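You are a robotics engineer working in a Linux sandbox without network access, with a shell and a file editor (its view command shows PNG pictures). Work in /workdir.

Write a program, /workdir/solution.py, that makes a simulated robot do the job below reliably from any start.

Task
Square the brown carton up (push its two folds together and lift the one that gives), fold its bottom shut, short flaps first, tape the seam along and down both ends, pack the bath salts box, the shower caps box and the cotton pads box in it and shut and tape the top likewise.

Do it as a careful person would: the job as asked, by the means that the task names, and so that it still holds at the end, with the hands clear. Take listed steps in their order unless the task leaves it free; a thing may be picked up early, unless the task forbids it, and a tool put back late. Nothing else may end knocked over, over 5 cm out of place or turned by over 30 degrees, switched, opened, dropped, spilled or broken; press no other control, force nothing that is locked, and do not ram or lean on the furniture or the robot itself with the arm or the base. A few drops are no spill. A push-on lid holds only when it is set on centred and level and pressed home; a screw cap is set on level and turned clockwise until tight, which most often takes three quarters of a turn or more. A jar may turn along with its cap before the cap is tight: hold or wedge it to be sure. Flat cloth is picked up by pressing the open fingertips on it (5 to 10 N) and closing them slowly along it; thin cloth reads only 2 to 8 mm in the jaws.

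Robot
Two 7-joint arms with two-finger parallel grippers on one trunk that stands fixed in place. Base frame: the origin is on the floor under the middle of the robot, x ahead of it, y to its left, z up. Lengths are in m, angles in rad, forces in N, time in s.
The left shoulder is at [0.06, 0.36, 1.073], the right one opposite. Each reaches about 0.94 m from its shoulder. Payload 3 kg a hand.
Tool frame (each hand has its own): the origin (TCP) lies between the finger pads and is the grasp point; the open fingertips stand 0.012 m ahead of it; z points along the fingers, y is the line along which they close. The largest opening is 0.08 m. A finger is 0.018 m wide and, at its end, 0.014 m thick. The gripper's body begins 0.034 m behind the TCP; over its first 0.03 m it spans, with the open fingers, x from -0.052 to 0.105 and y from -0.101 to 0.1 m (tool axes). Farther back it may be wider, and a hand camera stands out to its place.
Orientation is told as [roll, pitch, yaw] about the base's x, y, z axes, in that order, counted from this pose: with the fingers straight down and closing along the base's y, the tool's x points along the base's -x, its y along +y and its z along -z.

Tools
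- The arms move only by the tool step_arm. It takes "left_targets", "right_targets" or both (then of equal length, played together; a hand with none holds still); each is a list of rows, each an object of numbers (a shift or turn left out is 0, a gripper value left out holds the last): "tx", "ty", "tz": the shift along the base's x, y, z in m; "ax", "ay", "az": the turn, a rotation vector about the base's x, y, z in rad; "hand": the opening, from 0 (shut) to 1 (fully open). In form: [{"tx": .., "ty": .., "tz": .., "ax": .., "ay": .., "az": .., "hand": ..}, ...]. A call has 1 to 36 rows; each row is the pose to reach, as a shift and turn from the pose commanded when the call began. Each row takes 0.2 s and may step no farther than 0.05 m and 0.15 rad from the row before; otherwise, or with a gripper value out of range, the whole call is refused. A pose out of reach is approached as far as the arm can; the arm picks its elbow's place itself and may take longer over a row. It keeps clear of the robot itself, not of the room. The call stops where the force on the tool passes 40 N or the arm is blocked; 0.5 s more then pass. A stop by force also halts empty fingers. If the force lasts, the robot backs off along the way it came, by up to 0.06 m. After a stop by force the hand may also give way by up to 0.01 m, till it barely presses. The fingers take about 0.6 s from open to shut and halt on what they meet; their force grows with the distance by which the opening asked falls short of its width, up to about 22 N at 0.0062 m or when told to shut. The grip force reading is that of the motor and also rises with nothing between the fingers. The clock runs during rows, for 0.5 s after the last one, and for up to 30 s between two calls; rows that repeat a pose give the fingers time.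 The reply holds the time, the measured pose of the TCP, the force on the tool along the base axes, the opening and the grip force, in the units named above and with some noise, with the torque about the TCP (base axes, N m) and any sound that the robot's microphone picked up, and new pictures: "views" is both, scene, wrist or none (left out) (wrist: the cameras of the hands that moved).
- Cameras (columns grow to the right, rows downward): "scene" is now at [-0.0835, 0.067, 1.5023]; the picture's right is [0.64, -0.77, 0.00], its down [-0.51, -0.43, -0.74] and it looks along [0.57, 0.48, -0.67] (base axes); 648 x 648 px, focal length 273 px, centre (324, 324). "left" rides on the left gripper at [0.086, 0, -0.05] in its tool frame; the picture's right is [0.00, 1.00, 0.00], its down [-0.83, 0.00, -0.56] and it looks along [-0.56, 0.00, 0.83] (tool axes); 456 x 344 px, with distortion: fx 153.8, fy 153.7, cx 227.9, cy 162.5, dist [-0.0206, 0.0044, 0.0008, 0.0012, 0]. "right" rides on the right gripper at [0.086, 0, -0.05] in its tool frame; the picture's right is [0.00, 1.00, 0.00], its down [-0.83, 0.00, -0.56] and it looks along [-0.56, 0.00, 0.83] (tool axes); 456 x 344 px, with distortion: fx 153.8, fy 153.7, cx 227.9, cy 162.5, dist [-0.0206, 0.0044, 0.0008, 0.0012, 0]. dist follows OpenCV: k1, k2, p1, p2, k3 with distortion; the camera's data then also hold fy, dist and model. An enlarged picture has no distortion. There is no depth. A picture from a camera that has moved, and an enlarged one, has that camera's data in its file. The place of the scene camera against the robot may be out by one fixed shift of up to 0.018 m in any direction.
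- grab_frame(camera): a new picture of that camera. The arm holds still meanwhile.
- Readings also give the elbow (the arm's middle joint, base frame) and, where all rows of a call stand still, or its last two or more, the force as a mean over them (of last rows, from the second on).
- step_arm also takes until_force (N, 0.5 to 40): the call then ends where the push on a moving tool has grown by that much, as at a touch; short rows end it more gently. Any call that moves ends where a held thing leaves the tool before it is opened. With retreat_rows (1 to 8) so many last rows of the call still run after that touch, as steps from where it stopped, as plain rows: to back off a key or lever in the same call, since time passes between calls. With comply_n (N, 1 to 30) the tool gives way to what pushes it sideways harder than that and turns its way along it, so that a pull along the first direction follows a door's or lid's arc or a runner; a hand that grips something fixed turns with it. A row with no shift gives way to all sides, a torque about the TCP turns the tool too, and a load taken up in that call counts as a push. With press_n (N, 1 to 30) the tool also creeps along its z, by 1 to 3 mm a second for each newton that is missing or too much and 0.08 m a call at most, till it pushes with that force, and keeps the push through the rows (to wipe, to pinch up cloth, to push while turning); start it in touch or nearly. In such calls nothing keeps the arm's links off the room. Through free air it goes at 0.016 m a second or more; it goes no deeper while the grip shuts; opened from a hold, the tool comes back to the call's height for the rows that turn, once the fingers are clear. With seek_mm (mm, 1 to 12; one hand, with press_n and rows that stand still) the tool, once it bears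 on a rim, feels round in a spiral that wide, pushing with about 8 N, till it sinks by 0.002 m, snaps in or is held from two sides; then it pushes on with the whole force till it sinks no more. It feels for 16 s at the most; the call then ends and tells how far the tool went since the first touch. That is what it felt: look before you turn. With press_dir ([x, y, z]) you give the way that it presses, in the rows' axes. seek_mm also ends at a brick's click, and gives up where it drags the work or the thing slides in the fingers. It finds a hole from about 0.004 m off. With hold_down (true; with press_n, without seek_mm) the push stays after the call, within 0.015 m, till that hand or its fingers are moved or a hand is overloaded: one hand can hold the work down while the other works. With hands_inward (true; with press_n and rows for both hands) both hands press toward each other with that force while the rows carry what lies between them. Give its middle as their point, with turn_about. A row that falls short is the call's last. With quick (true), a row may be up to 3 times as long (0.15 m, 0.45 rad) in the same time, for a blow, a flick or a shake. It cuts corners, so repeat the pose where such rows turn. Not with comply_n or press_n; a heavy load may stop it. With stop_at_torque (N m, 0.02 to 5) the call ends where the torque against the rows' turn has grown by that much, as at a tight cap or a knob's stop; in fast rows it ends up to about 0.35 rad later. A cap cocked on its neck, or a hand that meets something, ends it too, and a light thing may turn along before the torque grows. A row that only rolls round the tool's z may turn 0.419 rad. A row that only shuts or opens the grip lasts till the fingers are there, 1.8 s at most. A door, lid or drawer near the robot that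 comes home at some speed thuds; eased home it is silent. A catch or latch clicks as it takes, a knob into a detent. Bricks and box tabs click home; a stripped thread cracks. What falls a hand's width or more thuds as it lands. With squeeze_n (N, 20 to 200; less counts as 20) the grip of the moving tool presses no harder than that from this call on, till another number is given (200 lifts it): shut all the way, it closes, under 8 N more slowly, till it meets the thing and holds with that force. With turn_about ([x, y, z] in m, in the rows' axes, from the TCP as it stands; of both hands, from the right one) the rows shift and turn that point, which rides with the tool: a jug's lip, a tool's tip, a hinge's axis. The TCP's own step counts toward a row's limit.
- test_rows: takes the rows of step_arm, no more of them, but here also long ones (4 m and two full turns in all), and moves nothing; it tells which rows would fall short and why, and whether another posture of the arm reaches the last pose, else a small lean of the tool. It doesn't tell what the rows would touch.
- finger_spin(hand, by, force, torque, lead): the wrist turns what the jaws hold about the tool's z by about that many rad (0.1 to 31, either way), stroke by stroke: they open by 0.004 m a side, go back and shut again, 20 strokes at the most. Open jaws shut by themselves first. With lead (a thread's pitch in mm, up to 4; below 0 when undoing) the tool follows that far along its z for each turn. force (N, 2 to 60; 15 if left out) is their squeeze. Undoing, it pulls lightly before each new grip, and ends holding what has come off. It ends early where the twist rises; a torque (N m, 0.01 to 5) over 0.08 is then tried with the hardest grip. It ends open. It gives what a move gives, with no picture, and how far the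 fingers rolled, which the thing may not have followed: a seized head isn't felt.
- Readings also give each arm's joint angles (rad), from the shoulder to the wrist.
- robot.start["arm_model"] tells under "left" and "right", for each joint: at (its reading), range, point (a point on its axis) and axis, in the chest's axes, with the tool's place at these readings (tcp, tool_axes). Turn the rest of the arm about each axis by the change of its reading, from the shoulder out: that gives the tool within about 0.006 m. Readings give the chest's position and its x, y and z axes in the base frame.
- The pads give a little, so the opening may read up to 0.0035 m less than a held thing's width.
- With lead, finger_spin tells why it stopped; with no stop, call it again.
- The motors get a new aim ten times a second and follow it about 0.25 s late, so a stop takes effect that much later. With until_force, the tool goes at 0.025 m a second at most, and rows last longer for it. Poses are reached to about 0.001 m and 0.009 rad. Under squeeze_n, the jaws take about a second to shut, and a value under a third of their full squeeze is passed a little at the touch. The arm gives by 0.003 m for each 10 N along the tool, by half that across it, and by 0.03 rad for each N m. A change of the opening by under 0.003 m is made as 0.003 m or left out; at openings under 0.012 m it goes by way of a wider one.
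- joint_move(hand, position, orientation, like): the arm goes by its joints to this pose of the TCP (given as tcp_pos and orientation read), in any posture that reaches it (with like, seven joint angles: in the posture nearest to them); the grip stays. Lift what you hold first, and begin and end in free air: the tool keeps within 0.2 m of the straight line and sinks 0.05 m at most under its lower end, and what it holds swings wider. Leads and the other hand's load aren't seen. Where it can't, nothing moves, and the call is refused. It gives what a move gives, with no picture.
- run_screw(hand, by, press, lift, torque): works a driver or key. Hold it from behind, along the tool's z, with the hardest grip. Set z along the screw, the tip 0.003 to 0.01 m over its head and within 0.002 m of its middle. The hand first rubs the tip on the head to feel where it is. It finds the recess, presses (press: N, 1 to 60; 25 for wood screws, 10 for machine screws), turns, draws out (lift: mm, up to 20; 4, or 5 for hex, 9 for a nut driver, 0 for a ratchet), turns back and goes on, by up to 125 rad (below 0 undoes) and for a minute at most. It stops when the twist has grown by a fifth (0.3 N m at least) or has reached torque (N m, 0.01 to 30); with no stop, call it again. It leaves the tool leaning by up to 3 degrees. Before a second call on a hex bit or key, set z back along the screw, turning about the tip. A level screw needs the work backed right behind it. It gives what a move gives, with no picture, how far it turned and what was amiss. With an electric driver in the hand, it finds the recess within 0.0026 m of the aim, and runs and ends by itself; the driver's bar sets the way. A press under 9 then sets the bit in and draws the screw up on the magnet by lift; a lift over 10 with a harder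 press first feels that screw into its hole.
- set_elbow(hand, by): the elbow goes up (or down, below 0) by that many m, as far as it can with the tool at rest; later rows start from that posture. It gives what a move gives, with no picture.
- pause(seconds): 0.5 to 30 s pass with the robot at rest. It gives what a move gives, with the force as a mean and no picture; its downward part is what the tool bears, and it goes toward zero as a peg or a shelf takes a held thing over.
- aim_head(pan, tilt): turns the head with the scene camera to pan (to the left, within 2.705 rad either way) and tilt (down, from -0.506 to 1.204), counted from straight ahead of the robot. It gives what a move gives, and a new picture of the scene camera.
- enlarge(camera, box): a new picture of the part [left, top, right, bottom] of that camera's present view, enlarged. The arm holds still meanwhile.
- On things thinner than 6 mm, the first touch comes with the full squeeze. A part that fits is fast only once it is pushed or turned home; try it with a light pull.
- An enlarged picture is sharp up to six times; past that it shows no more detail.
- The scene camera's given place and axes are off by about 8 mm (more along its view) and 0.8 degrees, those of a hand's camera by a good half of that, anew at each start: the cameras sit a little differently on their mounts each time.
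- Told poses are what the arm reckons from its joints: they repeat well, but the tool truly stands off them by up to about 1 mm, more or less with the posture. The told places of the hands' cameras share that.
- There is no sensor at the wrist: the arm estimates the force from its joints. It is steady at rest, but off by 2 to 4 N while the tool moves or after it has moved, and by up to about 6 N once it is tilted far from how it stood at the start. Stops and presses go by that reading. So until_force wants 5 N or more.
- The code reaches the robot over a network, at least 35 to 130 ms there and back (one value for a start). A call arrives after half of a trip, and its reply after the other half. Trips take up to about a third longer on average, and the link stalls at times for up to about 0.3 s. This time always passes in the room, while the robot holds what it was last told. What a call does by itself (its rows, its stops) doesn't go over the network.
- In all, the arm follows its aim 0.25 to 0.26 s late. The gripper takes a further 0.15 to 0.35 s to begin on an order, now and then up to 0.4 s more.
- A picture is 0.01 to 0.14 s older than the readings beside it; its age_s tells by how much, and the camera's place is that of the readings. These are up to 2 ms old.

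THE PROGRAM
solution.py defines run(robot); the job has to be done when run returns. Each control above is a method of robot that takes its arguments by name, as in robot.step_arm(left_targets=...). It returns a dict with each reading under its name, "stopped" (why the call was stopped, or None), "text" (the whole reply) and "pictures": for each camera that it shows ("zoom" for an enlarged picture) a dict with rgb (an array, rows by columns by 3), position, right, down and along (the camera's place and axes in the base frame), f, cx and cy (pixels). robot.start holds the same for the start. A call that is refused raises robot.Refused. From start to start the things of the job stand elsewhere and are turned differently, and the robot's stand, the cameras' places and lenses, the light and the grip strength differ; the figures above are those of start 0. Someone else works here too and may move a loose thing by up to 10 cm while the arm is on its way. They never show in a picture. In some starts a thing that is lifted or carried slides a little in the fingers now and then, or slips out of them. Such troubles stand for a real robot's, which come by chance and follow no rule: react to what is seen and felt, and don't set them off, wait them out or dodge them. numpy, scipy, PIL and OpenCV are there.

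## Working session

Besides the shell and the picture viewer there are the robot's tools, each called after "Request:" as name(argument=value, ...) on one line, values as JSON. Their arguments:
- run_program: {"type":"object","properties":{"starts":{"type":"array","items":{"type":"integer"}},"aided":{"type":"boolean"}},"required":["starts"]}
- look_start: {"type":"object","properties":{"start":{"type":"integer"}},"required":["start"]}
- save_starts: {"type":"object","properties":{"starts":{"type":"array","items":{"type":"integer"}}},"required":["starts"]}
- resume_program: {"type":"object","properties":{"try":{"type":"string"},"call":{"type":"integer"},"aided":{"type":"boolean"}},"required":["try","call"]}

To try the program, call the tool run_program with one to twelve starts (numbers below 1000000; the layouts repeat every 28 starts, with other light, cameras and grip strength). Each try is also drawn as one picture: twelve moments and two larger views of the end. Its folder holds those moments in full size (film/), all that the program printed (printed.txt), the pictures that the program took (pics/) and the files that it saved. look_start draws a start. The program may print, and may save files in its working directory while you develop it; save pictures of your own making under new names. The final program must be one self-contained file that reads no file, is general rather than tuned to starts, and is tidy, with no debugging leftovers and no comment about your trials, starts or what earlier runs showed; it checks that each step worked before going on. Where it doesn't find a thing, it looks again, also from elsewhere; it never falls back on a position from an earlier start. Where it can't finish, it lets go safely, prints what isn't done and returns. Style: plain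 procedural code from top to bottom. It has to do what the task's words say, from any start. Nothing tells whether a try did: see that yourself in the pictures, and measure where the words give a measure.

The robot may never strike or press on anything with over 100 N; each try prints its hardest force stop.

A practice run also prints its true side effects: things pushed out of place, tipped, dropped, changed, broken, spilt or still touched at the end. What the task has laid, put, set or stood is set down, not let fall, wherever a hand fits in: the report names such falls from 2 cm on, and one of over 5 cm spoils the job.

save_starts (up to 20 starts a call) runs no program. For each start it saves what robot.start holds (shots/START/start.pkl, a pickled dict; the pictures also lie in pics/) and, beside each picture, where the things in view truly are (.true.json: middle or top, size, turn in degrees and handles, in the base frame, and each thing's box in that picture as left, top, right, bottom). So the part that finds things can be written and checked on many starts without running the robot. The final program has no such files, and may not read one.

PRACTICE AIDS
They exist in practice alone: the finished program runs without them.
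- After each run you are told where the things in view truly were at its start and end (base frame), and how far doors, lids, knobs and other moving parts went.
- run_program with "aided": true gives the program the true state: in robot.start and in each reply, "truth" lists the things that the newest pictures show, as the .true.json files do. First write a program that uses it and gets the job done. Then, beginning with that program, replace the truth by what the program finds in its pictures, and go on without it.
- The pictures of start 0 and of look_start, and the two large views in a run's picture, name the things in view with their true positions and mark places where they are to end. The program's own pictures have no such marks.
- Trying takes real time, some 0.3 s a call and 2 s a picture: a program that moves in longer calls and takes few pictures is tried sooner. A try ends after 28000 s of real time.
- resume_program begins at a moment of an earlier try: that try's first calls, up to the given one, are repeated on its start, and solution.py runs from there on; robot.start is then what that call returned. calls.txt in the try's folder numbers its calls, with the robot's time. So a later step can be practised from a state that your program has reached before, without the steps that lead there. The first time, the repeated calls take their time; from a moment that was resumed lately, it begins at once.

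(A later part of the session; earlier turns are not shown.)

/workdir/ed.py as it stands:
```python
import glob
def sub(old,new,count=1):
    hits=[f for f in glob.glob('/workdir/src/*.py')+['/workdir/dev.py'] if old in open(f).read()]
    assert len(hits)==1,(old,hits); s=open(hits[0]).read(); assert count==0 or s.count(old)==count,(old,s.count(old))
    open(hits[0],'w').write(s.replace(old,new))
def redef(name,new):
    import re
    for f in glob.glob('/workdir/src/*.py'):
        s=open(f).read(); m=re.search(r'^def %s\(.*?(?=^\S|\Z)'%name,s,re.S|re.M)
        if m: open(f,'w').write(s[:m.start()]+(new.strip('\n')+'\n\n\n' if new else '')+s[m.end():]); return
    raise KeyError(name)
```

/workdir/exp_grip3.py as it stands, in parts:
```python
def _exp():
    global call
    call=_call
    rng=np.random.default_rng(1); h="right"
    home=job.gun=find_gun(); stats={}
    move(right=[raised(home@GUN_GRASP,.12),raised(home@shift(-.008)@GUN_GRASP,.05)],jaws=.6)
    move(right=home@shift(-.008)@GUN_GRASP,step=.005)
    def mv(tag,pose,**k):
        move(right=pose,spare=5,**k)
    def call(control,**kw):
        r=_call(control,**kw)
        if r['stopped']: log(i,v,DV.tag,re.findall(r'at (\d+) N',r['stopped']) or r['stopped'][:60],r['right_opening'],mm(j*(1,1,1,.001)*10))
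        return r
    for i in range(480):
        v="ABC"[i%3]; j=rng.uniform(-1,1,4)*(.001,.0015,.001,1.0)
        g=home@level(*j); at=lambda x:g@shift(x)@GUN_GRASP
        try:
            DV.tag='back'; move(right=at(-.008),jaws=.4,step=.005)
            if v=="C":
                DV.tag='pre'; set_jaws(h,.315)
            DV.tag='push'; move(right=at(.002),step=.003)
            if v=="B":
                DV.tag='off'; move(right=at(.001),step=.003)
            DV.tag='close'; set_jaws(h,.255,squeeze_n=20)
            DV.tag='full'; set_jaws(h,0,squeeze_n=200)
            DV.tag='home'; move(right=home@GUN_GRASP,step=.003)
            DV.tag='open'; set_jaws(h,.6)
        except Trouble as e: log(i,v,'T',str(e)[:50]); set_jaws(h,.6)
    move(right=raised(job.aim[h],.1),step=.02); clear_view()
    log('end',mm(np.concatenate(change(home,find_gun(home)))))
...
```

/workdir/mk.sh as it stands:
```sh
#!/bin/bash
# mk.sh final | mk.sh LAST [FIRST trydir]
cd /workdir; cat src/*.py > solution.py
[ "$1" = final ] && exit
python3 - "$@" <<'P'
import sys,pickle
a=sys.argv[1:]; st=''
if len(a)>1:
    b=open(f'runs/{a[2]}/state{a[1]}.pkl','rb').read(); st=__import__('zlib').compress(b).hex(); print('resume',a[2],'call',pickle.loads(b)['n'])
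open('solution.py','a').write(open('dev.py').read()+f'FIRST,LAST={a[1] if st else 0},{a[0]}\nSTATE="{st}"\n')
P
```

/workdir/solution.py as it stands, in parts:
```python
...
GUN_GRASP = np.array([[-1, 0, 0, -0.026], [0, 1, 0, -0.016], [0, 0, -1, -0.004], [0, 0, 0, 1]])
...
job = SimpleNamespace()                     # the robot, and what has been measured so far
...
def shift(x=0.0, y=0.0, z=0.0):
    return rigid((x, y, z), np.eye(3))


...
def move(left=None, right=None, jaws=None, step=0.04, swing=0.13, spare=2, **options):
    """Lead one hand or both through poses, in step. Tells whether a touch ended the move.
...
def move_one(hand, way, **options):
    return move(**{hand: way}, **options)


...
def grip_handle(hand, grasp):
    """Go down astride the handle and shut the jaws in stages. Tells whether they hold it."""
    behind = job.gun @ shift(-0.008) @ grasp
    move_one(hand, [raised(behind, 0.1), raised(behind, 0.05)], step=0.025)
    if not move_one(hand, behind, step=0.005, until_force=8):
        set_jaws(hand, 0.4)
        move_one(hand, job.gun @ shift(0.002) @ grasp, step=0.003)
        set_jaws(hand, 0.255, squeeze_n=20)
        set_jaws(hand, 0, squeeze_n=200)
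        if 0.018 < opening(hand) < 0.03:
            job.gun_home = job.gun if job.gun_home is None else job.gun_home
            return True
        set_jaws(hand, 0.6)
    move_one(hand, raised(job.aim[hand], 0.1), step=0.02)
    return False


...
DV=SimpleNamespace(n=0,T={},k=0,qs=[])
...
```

Request:
run_program(starts=[97,76,47], aided=true)

```text
start 97: the program ran to its end; ended at 3692 s after 3240 calls; force stops 0; side effects: none; picture: runs/095_start97/film.png
truly, at the start (base frame, m): brown carton middle [0.657, -0.141, 0.734], turned -77.0 degrees; bath salts box middle [0.578, 0.057, 0.757], turned -108.0 degrees; brown carton inside top [0.616, -0.151, 0.806], turned -77.0 degrees; shower caps box middle [0.668, 0.213, 0.748], turned -118.0 degrees; cotton pads box middle [0.684, 0.069, 0.759], turned 17.0 degrees; brown carton back bottom flap middle [0.608, -0.297, 0.743], turned to 0.0 degrees (shut 90.0, open 0.0); brown carton back wall middle [0.69, -0.277, 0.743], turned to 178.0 degrees (shut 90.0, open 0.0); brown carton front bottom flap middle [0.576, -0.161, 0.734], turned to 0.0 degrees (shut 90.0, open 0.0); brown carton back top flap middle [0.771, -0.258, 0.743], turned to 0.0 degrees (shut 90.0, open 0.0); brown carton left bottom flap middle [0.571, -0.126, 0.74], turned to 0.0 degrees (shut 90.0, open 0.0); brown carton left wall middle [0.649, -0.107, 0.74], turned to 2.0 degrees (shut 90.0, open 0.0); red tape gun middle [0.762, -0.513, 0.761], turned 34.0 degrees; brown carton front top flap middle [0.739, -0.122, 0.734], turned to 0.0 degrees (shut 90.0, open 0.0); brown carton left top flap middle [0.727, -0.088, 0.74], turned to 0.0 degrees (shut 90.0, open 0.0)
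truly, at the end (base frame, m): brown carton middle [0.658, -0.141, 0.734], turned -77.0 degrees; bath salts box middle [0.578, 0.057, 0.757], turned -108.0 degrees; brown carton inside top [0.617, -0.151, 0.806], turned -77.0 degrees; shower caps box middle [0.668, 0.213, 0.748], turned -118.0 degrees; cotton pads box middle [0.684, 0.069, 0.759], turned 17.0 degrees
truly, parts that move: brown carton back bottom flap turns from 90 (shut) to 0 (open) degrees: 0 at the start, 0 to 0 on the way, 0 at the end; brown carton back wall turns from 90 (shut) to 0 (open) degrees: 178 at the start, 178 to 178 on the way, 178 at the end; brown carton front bottom flap turns from 90 (shut) to 0 (open) degrees: 0 at the start, 0 to 0 on the way, 0 at the end; brown carton back top flap turns from 90 (shut) to 0 (open) degrees: 0 at the start, 0 to 0 on the way, 0 at the end; brown carton left bottom flap turns from 90 (shut) to 0 (open) degrees: 0 at the start, 0 to 0 on the way, 0 at the end; brown carton left wall turns from 90 (shut) to 0 (open) degrees: 2 at the start, 2 to 2 on the way, 2 at the end; brown carton front top flap turns from 90 (shut) to 0 (open) degrees: 0 at the start, 0 to 0 on the way, 0 at the end; brown carton left top flap turns from 90 (shut) to 0 (open) degrees: 0 at the start, 0 to 0 on the way, 0 at the end

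start 76: the program ran to its end; ended at 3864 s after 3245 calls; force stops 5, the hardest at 50 N; side effects: none; picture: runs/095_start76/film.png
truly, at the start (base frame, m): brown carton middle [0.709, -0.12, 0.732], turned -96.0 degrees; bath salts box middle [0.674, 0.093, 0.755], turned -123.0 degrees; brown carton inside top [0.667, -0.116, 0.804], turned -96.0 degrees; shower caps box middle [0.708, 0.252, 0.746], turned 159.0 degrees; cotton pads box middle [0.86, 0.141, 0.757], turned 136.0 degrees; brown carton back bottom flap middle [0.612, -0.251, 0.741], turned to 0.0 degrees (shut 90.0, open 0.0); brown carton front bottom flap middle [0.626, -0.112, 0.732], turned to 0.0 degrees (shut 90.0, open 0.0); brown carton left bottom flap middle [0.633, -0.077, 0.738], turned to 0.0 degrees (shut 90.0, open 0.0); brown carton back wall middle [0.695, -0.26, 0.741], turned to 178.0 degrees (shut 90.0, open 0.0); brown carton left wall middle [0.713, -0.085, 0.738], turned to 2.0 degrees (shut 90.0, open 0.0); brown carton back top flap middle [0.779, -0.268, 0.741], turned to 0.0 degrees (shut 90.0, open 0.0); brown carton front top flap middle [0.793, -0.129, 0.732], turned to 0.0 degrees (shut 90.0, open 0.0); brown carton left top flap middle [0.792, -0.093, 0.738], turned to 0.0 degrees (shut 90.0, open 0.0)
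truly, at the end (base frame, m): bath salts box middle [0.674, 0.093, 0.755], turned -123.0 degrees; brown carton inside top [0.668, -0.116, 0.804], turned -96.0 degrees; shower caps box middle [0.708, 0.252, 0.746], turned 159.0 degrees; cotton pads box middle [0.86, 0.141, 0.757], turned 136.0 degrees
truly, parts that move: brown carton back bottom flap turns from 90 (shut) to 0 (open) degrees: 0 at the start, 0 to 0 on the way, 0 at the end; brown carton front bottom flap turns from 90 (shut) to 0 (open) degrees: 0 at the start, 0 to 0 on the way, 0 at the end; brown carton left bottom flap turns from 90 (shut) to 0 (open) degrees: 0 at the start, 0 to 0 on the way, 0 at the end; brown carton back wall turns from 90 (shut) to 0 (open) degrees: 178 at the start, 178 to 178 on the way, 178 at the end; brown carton left wall turns from 90 (shut) to 0 (open) degrees: 2 at the start, 2 to 2 on the way, 2 at the end; brown carton back top flap turns from 90 (shut) to 0 (open) degrees: 0 at the start, 0 to 0 on the way, 0 at the end; brown carton front top flap turns from 90 (shut) to 0 (open) degrees: 0 at the start, 0 to 0 on the way, 0 at the end; brown carton left top flap turns from 90 (shut) to 0 (open) degrees: 0 at the start, 0 to 0 on the way, 0 at the end

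start 47: the program ran to its end; ended at 3871 s after 3244 calls; force stops 3, the hardest at 40 N; side effects: none; picture: runs/095_start47/film.png
truly, at the start (base frame, m): bath salts box middle [0.647, 0.186, 0.756], turned 106.0 degrees; brown carton inside top [0.668, -0.011, 0.805], turned -93.0 degrees; shower caps box middle [0.738, 0.254, 0.747], turned 147.0 degrees; cotton pads box middle [0.876, 0.204, 0.758], turned -23.0 degrees; brown carton back bottom flap middle [0.619, -0.148, 0.742], turned to 0.0 degrees (shut 90.0, open 0.0); brown carton back wall middle [0.702, -0.153, 0.742], turned to 178.0 degrees (shut 90.0, open 0.0); brown carton back top flap middle [0.786, -0.158, 0.742], turned to 0.0 degrees (shut 90.0, open 0.0); brown carton front bottom flap middle [0.627, -0.008, 0.733], turned to 0.0 degrees (shut 90.0, open 0.0); brown carton left bottom flap middle [0.633, 0.026, 0.74], turned to 0.0 degrees (shut 90.0, open 0.0); brown carton left wall middle [0.712, 0.022, 0.74], turned to 2.0 degrees (shut 90.0, open 0.0); red tape gun middle [0.85, -0.337, 0.76], turned 14.0 degrees; brown carton front top flap middle [0.794, -0.018, 0.733], turned to 0.0 degrees (shut 90.0, open 0.0); brown carton left top flap middle [0.792, 0.017, 0.74], turned to 0.0 degrees (shut 90.0, open 0.0)
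truly, at the end (base frame, m): bath salts box middle [0.647, 0.186, 0.756], turned 106.0 degrees; brown carton inside top [0.669, -0.011, 0.805], turned -93.0 degrees; shower caps box middle [0.738, 0.254, 0.747], turned 147.0 degrees; cotton pads box middle [0.876, 0.204, 0.758], turned -23.0 degrees
truly, parts that move: brown carton back bottom flap turns from 90 (shut) to 0 (open) degrees: 0 at the start, 0 to 0 on the way, 0 at the end; brown carton back wall turns from 90 (shut) to 0 (open) degrees: 178 at the start, 178 to 178 on the way, 178 at the end; brown carton back top flap turns from 90 (shut) to 0 (open) degrees: 0 at the start, 0 to 0 on the way, 0 at the end; brown carton front bottom flap turns from 90 (shut) to 0 (open) degrees: 0 at the start, 0 to 0 on the way, 0 at the end; brown carton left bottom flap turns from 90 (shut) to 0 (open) degrees: 0 at the start, 0 to 0 on the way, 0 at the end; brown carton left wall turns from 90 (shut) to 0 (open) degrees: 2 at the start, 2 to 2 on the way, 2 at the end; brown carton front top flap turns from 90 (shut) to 0 (open) degrees: 0 at the start, 0 to 0 on the way, 0 at the end; brown carton left top flap turns from 90 (shut) to 0 (open) degrees: 0 at the start, 0 to 0 on the way, 0 at the end
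```

```bash
cd /workdir; for s in 97 76 47; do echo == $s; grep -E "^[0-9]+ [ABC] |^end|FAIL" runs/095_start$s/log.txt | cut -c1-120; done
```

```text
== 97
end (6,2,0,0,0,-5)
== 76
129 A home ['40'] 0.0218 (8,7,-2,0)
216 A close ['40'] 0.0218 (-1,6,-3,9)
306 A close ['50'] 0.025 (-3,13,1,8)
397 B close ['40'] 0.0218 (-3,14,-3,-6)
413 C close ['40'] 0.0218 (-6,13,-9,8)
end (1,2,0,0,0,-3)
== 47
152 C close ['40'] 0.022 (3,-4,1,8)
244 B close ['40'] 0.022 (-6,13,2,-1)
309 A close ['40'] 0.022 (1,5,6,1)
309 A close stopped in row 1 (right hand): the held thing left the tool; 0.022 (1,5,6,1)
end (0,3,0,0,0,2)
```

```bash
cd /workdir
sed -i 's/v="ABC"\[i%3\]; j=rng.uniform(-1,1,4)\*(.001,.0015,.001,1.0)/v="C"; j=rng.uniform(-1,1,4)*(.001,.0015,.001,1.0)-(0,.0015,0,0)/; s/jaws=.4,step=.005/jaws=.6,step=.005/; s/range(480)/range(400)/' exp_grip3.py; ./mk.sh 2; cat exp_grip3.py >> solution.py; grep -c "(0,.0015,0,0)" exp_grip3.py
```

```text
1
```

Request:
run_program(starts=[76,47], aided=true)

```text
start 76: the program ran to its end; ended at 3405 s after 2850 calls; force stops 10, the hardest at 99 N; side effects: none; picture: runs/096_start76/film.png
truly, at the start (base frame, m): brown carton middle [0.709, -0.12, 0.732], turned -96.0 degrees; bath salts box middle [0.674, 0.093, 0.755], turned -123.0 degrees; brown carton inside top [0.667, -0.116, 0.804], turned -96.0 degrees; shower caps box middle [0.708, 0.252, 0.746], turned 159.0 degrees; cotton pads box middle [0.86, 0.141, 0.757], turned 136.0 degrees; brown carton back bottom flap middle [0.612, -0.251, 0.741], turned to 0.0 degrees (shut 90.0, open 0.0); brown carton front bottom flap middle [0.626, -0.112, 0.732], turned to 0.0 degrees (shut 90.0, open 0.0); brown carton left bottom flap middle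 [0.633, -0.077, 0.738], turned to 0.0 degrees (shut 90.0, open 0.0); brown carton back wall middle [0.695, -0.26, 0.741], turned to 178.0 degrees (shut 90.0, open 0.0); brown carton left wall middle [0.713, -0.085, 0.738], turned to 2.0 degrees (shut 90.0, open 0.0); brown carton back top flap middle [0.779, -0.268, 0.741], turned to 0.0 degrees (shut 90.0, open 0.0); brown carton front top flap middle [0.793, -0.129, 0.732], turned to 0.0 degrees (shut 90.0, open 0.0); brown carton left top flap middle [0.792, -0.093, 0.738], turned to 0.0 degrees (shut 90.0, open 0.0)
truly, at the end (base frame, m): bath salts box middle [0.674, 0.093, 0.755], turned -123.0 degrees; brown carton inside top [0.668, -0.116, 0.804], turned -96.0 degrees; shower caps box middle [0.708, 0.252, 0.746], turned 159.0 degrees; cotton pads box middle [0.86, 0.141, 0.757], turned 136.0 degrees
truly, parts that move: brown carton back bottom flap turns from 90 (shut) to 0 (open) degrees: 0 at the start, 0 to 0 on the way, 0 at the end; brown carton front bottom flap turns from 90 (shut) to 0 (open) degrees: 0 at the start, 0 to 0 on the way, 0 at the end; brown carton left bottom flap turns from 90 (shut) to 0 (open) degrees: 0 at the start, 0 to 0 on the way, 0 at the end; brown carton back wall turns from 90 (shut) to 0 (open) degrees: 178 at the start, 178 to 178 on the way, 178 at the end; brown carton left wall turns from 90 (shut) to 0 (open) degrees: 2 at the start, 2 to 2 on the way, 2 at the end; brown carton back top flap turns from 90 (shut) to 0 (open) degrees: 0 at the start, 0 to 0 on the way, 0 at the end; brown carton front top flap turns from 90 (shut) to 0 (open) degrees: 0 at the start, 0 to 0 on the way, 0 at the end; brown carton left top flap turns from 90 (shut) to 0 (open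) degrees: 0 at the start, 0 to 0 on the way, 0 at the end

start 47: the program ran to its end; ended at 3329 s after 2841 calls; force stops 1, the hardest at 40 N; side effects: none; picture: runs/096_start47/film.png
truly, at the start (base frame, m): bath salts box middle [0.647, 0.186, 0.756], turned 106.0 degrees; brown carton inside top [0.668, -0.011, 0.805], turned -93.0 degrees; shower caps box middle [0.738, 0.254, 0.747], turned 147.0 degrees; cotton pads box middle [0.876, 0.204, 0.758], turned -23.0 degrees; brown carton back bottom flap middle [0.619, -0.148, 0.742], turned to 0.0 degrees (shut 90.0, open 0.0); brown carton back wall middle [0.702, -0.153, 0.742], turned to 178.0 degrees (shut 90.0, open 0.0); brown carton back top flap middle [0.786, -0.158, 0.742], turned to 0.0 degrees (shut 90.0, open 0.0); brown carton front bottom flap middle [0.627, -0.008, 0.733], turned to 0.0 degrees (shut 90.0, open 0.0); brown carton left bottom flap middle [0.633, 0.026, 0.74], turned to 0.0 degrees (shut 90.0, open 0.0); brown carton left wall middle [0.712, 0.022, 0.74], turned to 2.0 degrees (shut 90.0, open 0.0); red tape gun middle [0.85, -0.337, 0.76], turned 14.0 degrees; brown carton front top flap middle [0.794, -0.018, 0.733], turned to 0.0 degrees (shut 90.0, open 0.0); brown carton left top flap middle [0.792, 0.017, 0.74], turned to 0.0 degrees (shut 90.0, open 0.0)
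truly, at the end (base frame, m): bath salts box middle [0.647, 0.186, 0.756], turned 106.0 degrees; brown carton inside top [0.669, -0.011, 0.805], turned -93.0 degrees; shower caps box middle [0.738, 0.254, 0.747], turned 147.0 degrees; cotton pads box middle [0.876, 0.204, 0.758], turned -23.0 degrees
truly, parts that move: brown carton back bottom flap turns from 90 (shut) to 0 (open) degrees: 0 at the start, 0 to 0 on the way, 0 at the end; brown carton back wall turns from 90 (shut) to 0 (open) degrees: 178 at the start, 178 to 178 on the way, 178 at the end; brown carton back top flap turns from 90 (shut) to 0 (open) degrees: 0 at the start, 0 to 0 on the way, 0 at the end; brown carton front bottom flap turns from 90 (shut) to 0 (open) degrees: 0 at the start, 0 to 0 on the way, 0 at the end; brown carton left bottom flap turns from 90 (shut) to 0 (open) degrees: 0 at the start, 0 to 0 on the way, 0 at the end; brown carton left wall turns from 90 (shut) to 0 (open) degrees: 2 at the start, 2 to 2 on the way, 2 at the end; brown carton front top flap turns from 90 (shut) to 0 (open) degrees: 0 at the start, 0 to 0 on the way, 0 at the end; brown carton left top flap turns from 90 (shut) to 0 (open) degrees: 0 at the start, 0 to 0 on the way, 0 at the end
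```

```bash
cd /workdir; for s in 76 47; do echo == $s; grep -E "^[0-9]+ [ABC] |^end|FAIL" runs/096_start$s/log.txt | cut -c1-100; done
```

```text
== 76
77 C close ['71'] 0.0218 (7,-28,-2,1)
85 C close ['60'] 0.0218 (-6,-11,-6,-5)
164 C full ['40'] 0.0218 (-5,-5,4,-6)
186 C close ['87'] 0.0218 (-7,-12,6,-6)
195 C close ['61'] 0.0222 (-4,-20,-6,9)
209 C close ['86'] 0.0222 (-2,-29,-6,-4)
235 C home ['40'] 0.0218 (-1,-5,-1,2)
243 C close ['40'] 0.0218 (1,-28,2,-5)
261 C home ['40'] 0.0218 (8,-10,8,-3)
354 C close ['99'] 0.0218 (-9,-12,-1,-3)
end (1,3,0,0,0,-8)
== 47
250 C close ['40'] 0.022 (1,-1,4,1)
end (4,1,0,0,0,-5)
```

```bash
cd /workdir
python3 - <<'P'
s=open('exp_grip3.py').read()
s=s.replace('v="C"; j=rng.uniform(-1,1,4)*(.001,.0015,.001,1.0)-(0,.0015,0,0)','v="BD"[i%2]; j=rng.uniform(-1,1,4)*(.001,.0015,.001,1.0)').replace('jaws=.6,step=.005','jaws=.4,step=.005').replace('range(400)','range(500)')
s=s.replace('''            if v=="B":
''','''            if v=="D":
                DV.tag='off'; move(right=at(-.002),step=.004)
            if v=="B":
''').replace("move(right=home@GUN_GRASP,step=.003)","move(right=home@shift(-.004*(v=='D'))@GUN_GRASP,step=.003)")
open('exp_grip3.py','w').write(s)
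P
./mk.sh 2; cat exp_grip3.py >> solution.py
```

```text
(no output)
```

Request:
run_program(starts=[76,47,30], aided=true)

```text
start 76: the program ran to its end; ended at 4118 s after 3541 calls; force stops 1, the hardest at 43 N; side effects: none; picture: runs/097_start76/film.png
truly, at the start (base frame, m): brown carton middle [0.709, -0.12, 0.732], turned -96.0 degrees; bath salts box middle [0.674, 0.093, 0.755], turned -123.0 degrees; brown carton inside top [0.667, -0.116, 0.804], turned -96.0 degrees; shower caps box middle [0.708, 0.252, 0.746], turned 159.0 degrees; cotton pads box middle [0.86, 0.141, 0.757], turned 136.0 degrees; brown carton back bottom flap middle [0.612, -0.251, 0.741], turned to 0.0 degrees (shut 90.0, open 0.0); brown carton front bottom flap middle [0.626, -0.112, 0.732], turned to 0.0 degrees (shut 90.0, open 0.0); brown carton left bottom flap middle [0.633, -0.077, 0.738], turned to 0.0 degrees (shut 90.0, open 0.0); brown carton back wall middle [0.695, -0.26, 0.741], turned to 178.0 degrees (shut 90.0, open 0.0); brown carton left wall middle [0.713, -0.085, 0.738], turned to 2.0 degrees (shut 90.0, open 0.0); brown carton back top flap middle [0.779, -0.268, 0.741], turned to 0.0 degrees (shut 90.0, open 0.0); brown carton front top flap middle [0.793, -0.129, 0.732], turned to 0.0 degrees (shut 90.0, open 0.0); brown carton left top flap middle [0.792, -0.093, 0.738], turned to 0.0 degrees (shut 90.0, open 0.0)
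truly, at the end (base frame, m): bath salts box middle [0.674, 0.093, 0.755], turned -123.0 degrees; brown carton inside top [0.668, -0.116, 0.804], turned -96.0 degrees; shower caps box middle [0.708, 0.252, 0.746], turned 159.0 degrees; cotton pads box middle [0.86, 0.141, 0.757], turned 136.0 degrees
truly, parts that move: brown carton back bottom flap turns from 90 (shut) to 0 (open) degrees: 0 at the start, 0 to 0 on the way, 0 at the end; brown carton front bottom flap turns from 90 (shut) to 0 (open) degrees: 0 at the start, 0 to 0 on the way, 0 at the end; brown carton left bottom flap turns from 90 (shut) to 0 (open) degrees: 0 at the start, 0 to 0 on the way, 0 at the end; brown carton back wall turns from 90 (shut) to 0 (open) degrees: 178 at the start, 178 to 178 on the way, 178 at the end; brown carton left wall turns from 90 (shut) to 0 (open) degrees: 2 at the start, 2 to 2 on the way, 2 at the end; brown carton back top flap turns from 90 (shut) to 0 (open) degrees: 0 at the start, 0 to 0 on the way, 0 at the end; brown carton front top flap turns from 90 (shut) to 0 (open) degrees: 0 at the start, 0 to 0 on the way, 0 at the end; brown carton left top flap turns from 90 (shut) to 0 (open) degrees: 0 at the start, 0 to 0 on the way, 0 at the end

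start 47: the program ran to its end; ended at 4145 s after 3543 calls; force stops 3, the hardest at 40 N; side effects: none; picture: runs/097_start47/film.png
truly, at the start (base frame, m): bath salts box middle [0.647, 0.186, 0.756], turned 106.0 degrees; brown carton inside top [0.668, -0.011, 0.805], turned -93.0 degrees; shower caps box middle [0.738, 0.254, 0.747], turned 147.0 degrees; cotton pads box middle [0.876, 0.204, 0.758], turned -23.0 degrees; brown carton back bottom flap middle [0.619, -0.148, 0.742], turned to 0.0 degrees (shut 90.0, open 0.0); brown carton back wall middle [0.702, -0.153, 0.742], turned to 178.0 degrees (shut 90.0, open 0.0); brown carton back top flap middle [0.786, -0.158, 0.742], turned to 0.0 degrees (shut 90.0, open 0.0); brown carton front bottom flap middle [0.627, -0.008, 0.733], turned to 0.0 degrees (shut 90.0, open 0.0); brown carton left bottom flap middle [0.633, 0.026, 0.74], turned to 0.0 degrees (shut 90.0, open 0.0); brown carton left wall middle [0.712, 0.022, 0.74], turned to 2.0 degrees (shut 90.0, open 0.0); red tape gun middle [0.85, -0.337, 0.76], turned 14.0 degrees; brown carton front top flap middle [0.794, -0.018, 0.733], turned to 0.0 degrees (shut 90.0, open 0.0); brown carton left top flap middle [0.792, 0.017, 0.74], turned to 0.0 degrees (shut 90.0, open 0.0)
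truly, at the end (base frame, m): bath salts box middle [0.647, 0.186, 0.756], turned 106.0 degrees; brown carton inside top [0.669, -0.011, 0.805], turned -93.0 degrees; shower caps box middle [0.738, 0.254, 0.747], turned 147.0 degrees; cotton pads box middle [0.876, 0.204, 0.758], turned -23.0 degrees
truly, parts that move: brown carton back bottom flap turns from 90 (shut) to 0 (open) degrees: 0 at the start, 0 to 0 on the way, 0 at the end; brown carton back wall turns from 90 (shut) to 0 (open) degrees: 178 at the start, 178 to 178 on the way, 178 at the end; brown carton back top flap turns from 90 (shut) to 0 (open) degrees: 0 at the start, 0 to 0 on the way, 0 at the end; brown carton front bottom flap turns from 90 (shut) to 0 (open) degrees: 0 at the start, 0 to 0 on the way, 0 at the end; brown carton left bottom flap turns from 90 (shut) to 0 (open) degrees: 0 at the start, 0 to 0 on the way, 0 at the end; brown carton left wall turns from 90 (shut) to 0 (open) degrees: 2 at the start, 2 to 2 on the way, 2 at the end; brown carton front top flap turns from 90 (shut) to 0 (open) degrees: 0 at the start, 0 to 0 on the way, 0 at the end; brown carton left top flap turns from 90 (shut) to 0 (open) degrees: 0 at the start, 0 to 0 on the way, 0 at the end

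start 30: the program ran to its end; ended at 4353 s after 3539 calls; force stops 1, the hardest at 40 N; side effects: none; picture: runs/097_start30/film.png
truly, at the start (base frame, m): brown carton middle [0.578, -0.24, 0.737], turned -95.0 degrees; bath salts box middle [0.841, -0.175, 0.76], turned -87.0 degrees; brown carton inside top [0.536, -0.236, 0.809], turned -95.0 degrees; shower caps box middle [0.742, -0.001, 0.751], turned 63.0 degrees; cotton pads box middle [0.752, -0.13, 0.762], turned 44.0 degrees; brown carton back bottom flap middle [0.482, -0.372, 0.746], turned to 0.0 degrees (shut 90.0, open 0.0); brown carton back wall middle [0.565, -0.379, 0.746], turned to 178.0 degrees (shut 90.0, open 0.0); brown carton back top flap middle [0.649, -0.387, 0.746], turned to 0.0 degrees (shut 90.0, open 0.0); brown carton left bottom flap middle [0.501, -0.198, 0.743], turned to 0.0 degrees (shut 90.0, open 0.0); brown carton front bottom flap middle [0.494, -0.233, 0.737], turned to 0.0 degrees (shut 90.0, open 0.0); brown carton left wall middle [0.581, -0.205, 0.743], turned to 2.0 degrees (shut 90.0, open 0.0); brown carton front top flap middle [0.661, -0.247, 0.737], turned to 0.0 degrees (shut 90.0, open 0.0); brown carton left top flap middle [0.66, -0.212, 0.743], turned to 0.0 degrees (shut 90.0, open 0.0); red tape gun middle [0.721, -0.742, 0.764], turned 9.0 degrees
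truly, at the end (base frame, m): brown carton middle [0.578, -0.24, 0.737], turned -95.0 degrees; bath salts box middle [0.841, -0.175, 0.76], turned -87.0 degrees; brown carton inside top [0.536, -0.236, 0.809], turned -95.0 degrees; shower caps box middle [0.742, -0.001, 0.751], turned 63.0 degrees; cotton pads box middle [0.752, -0.13, 0.762], turned 44.0 degrees; brown carton back bottom flap middle [0.482, -0.372, 0.746], turned to 0.0 degrees (shut 90.0, open 0.0)
truly, parts that move: brown carton back bottom flap turns from 90 (shut) to 0 (open) degrees: 0 at the start, 0 to 0 on the way, 0 at the end; brown carton back wall turns from 90 (shut) to 0 (open) degrees: 178 at the start, 178 to 178 on the way, 178 at the end; brown carton back top flap turns from 90 (shut) to 0 (open) degrees: 0 at the start, 0 to 0 on the way, 0 at the end; brown carton left bottom flap turns from 90 (shut) to 0 (open) degrees: 0 at the start, 0 to 0 on the way, 0 at the end; brown carton front bottom flap turns from 90 (shut) to 0 (open) degrees: 0 at the start, 0 to 0 on the way, 0 at the end; brown carton left wall turns from 90 (shut) to 0 (open) degrees: 2 at the start, 2 to 2 on the way, 2 at the end; brown carton front top flap turns from 90 (shut) to 0 (open) degrees: 0 at the start, 0 to 0 on the way, 0 at the end; brown carton left top flap turns from 90 (shut) to 0 (open) degrees: 0 at the start, 0 to 0 on the way, 0 at the end
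```

```bash
cd /workdir; for s in 76 47 30; do echo == $s; grep -E "^[0-9]+ [ABCD] |^end|FAIL" runs/097_start$s/log.txt | cut -c1-100; done
```

```text
== 76
25 D close ['43'] 0.0218 (3,-2,7,3)
end (0,-3,0,0,0,-10)
== 47
206 B close ['40'] 0.022 (4,-11,3,3)
273 D close ['40'] 0.022 (1,-4,5,-7)
280 B close ['40'] 0.022 (-4,-7,-3,0)
end (-4,4,0,0,0,4)
== 30
238 B close ['40'] 0.022 (7,-6,-5,3)
end (6,-1,0,0,0,-3)
```

```bash
cd /workdir
python3 - <<'P'
from ed import *
sub('''        move_one(hand, job.gun @ shift(0.002) @ grasp, step=0.003)
''','''        for ahead in (0.002, 0.001):                                     # up to the roll, then ease off it
            move_one(hand, job.gun @ shift(ahead) @ grasp, step=0.003)
''')
P
./mk.sh final; python3 lint.py; wc -l solution.py; rm -rf src_098; cp -r src src_098
```

```text
unused set()
undefined set()
long []
1491 lines
1490 solution.py
```

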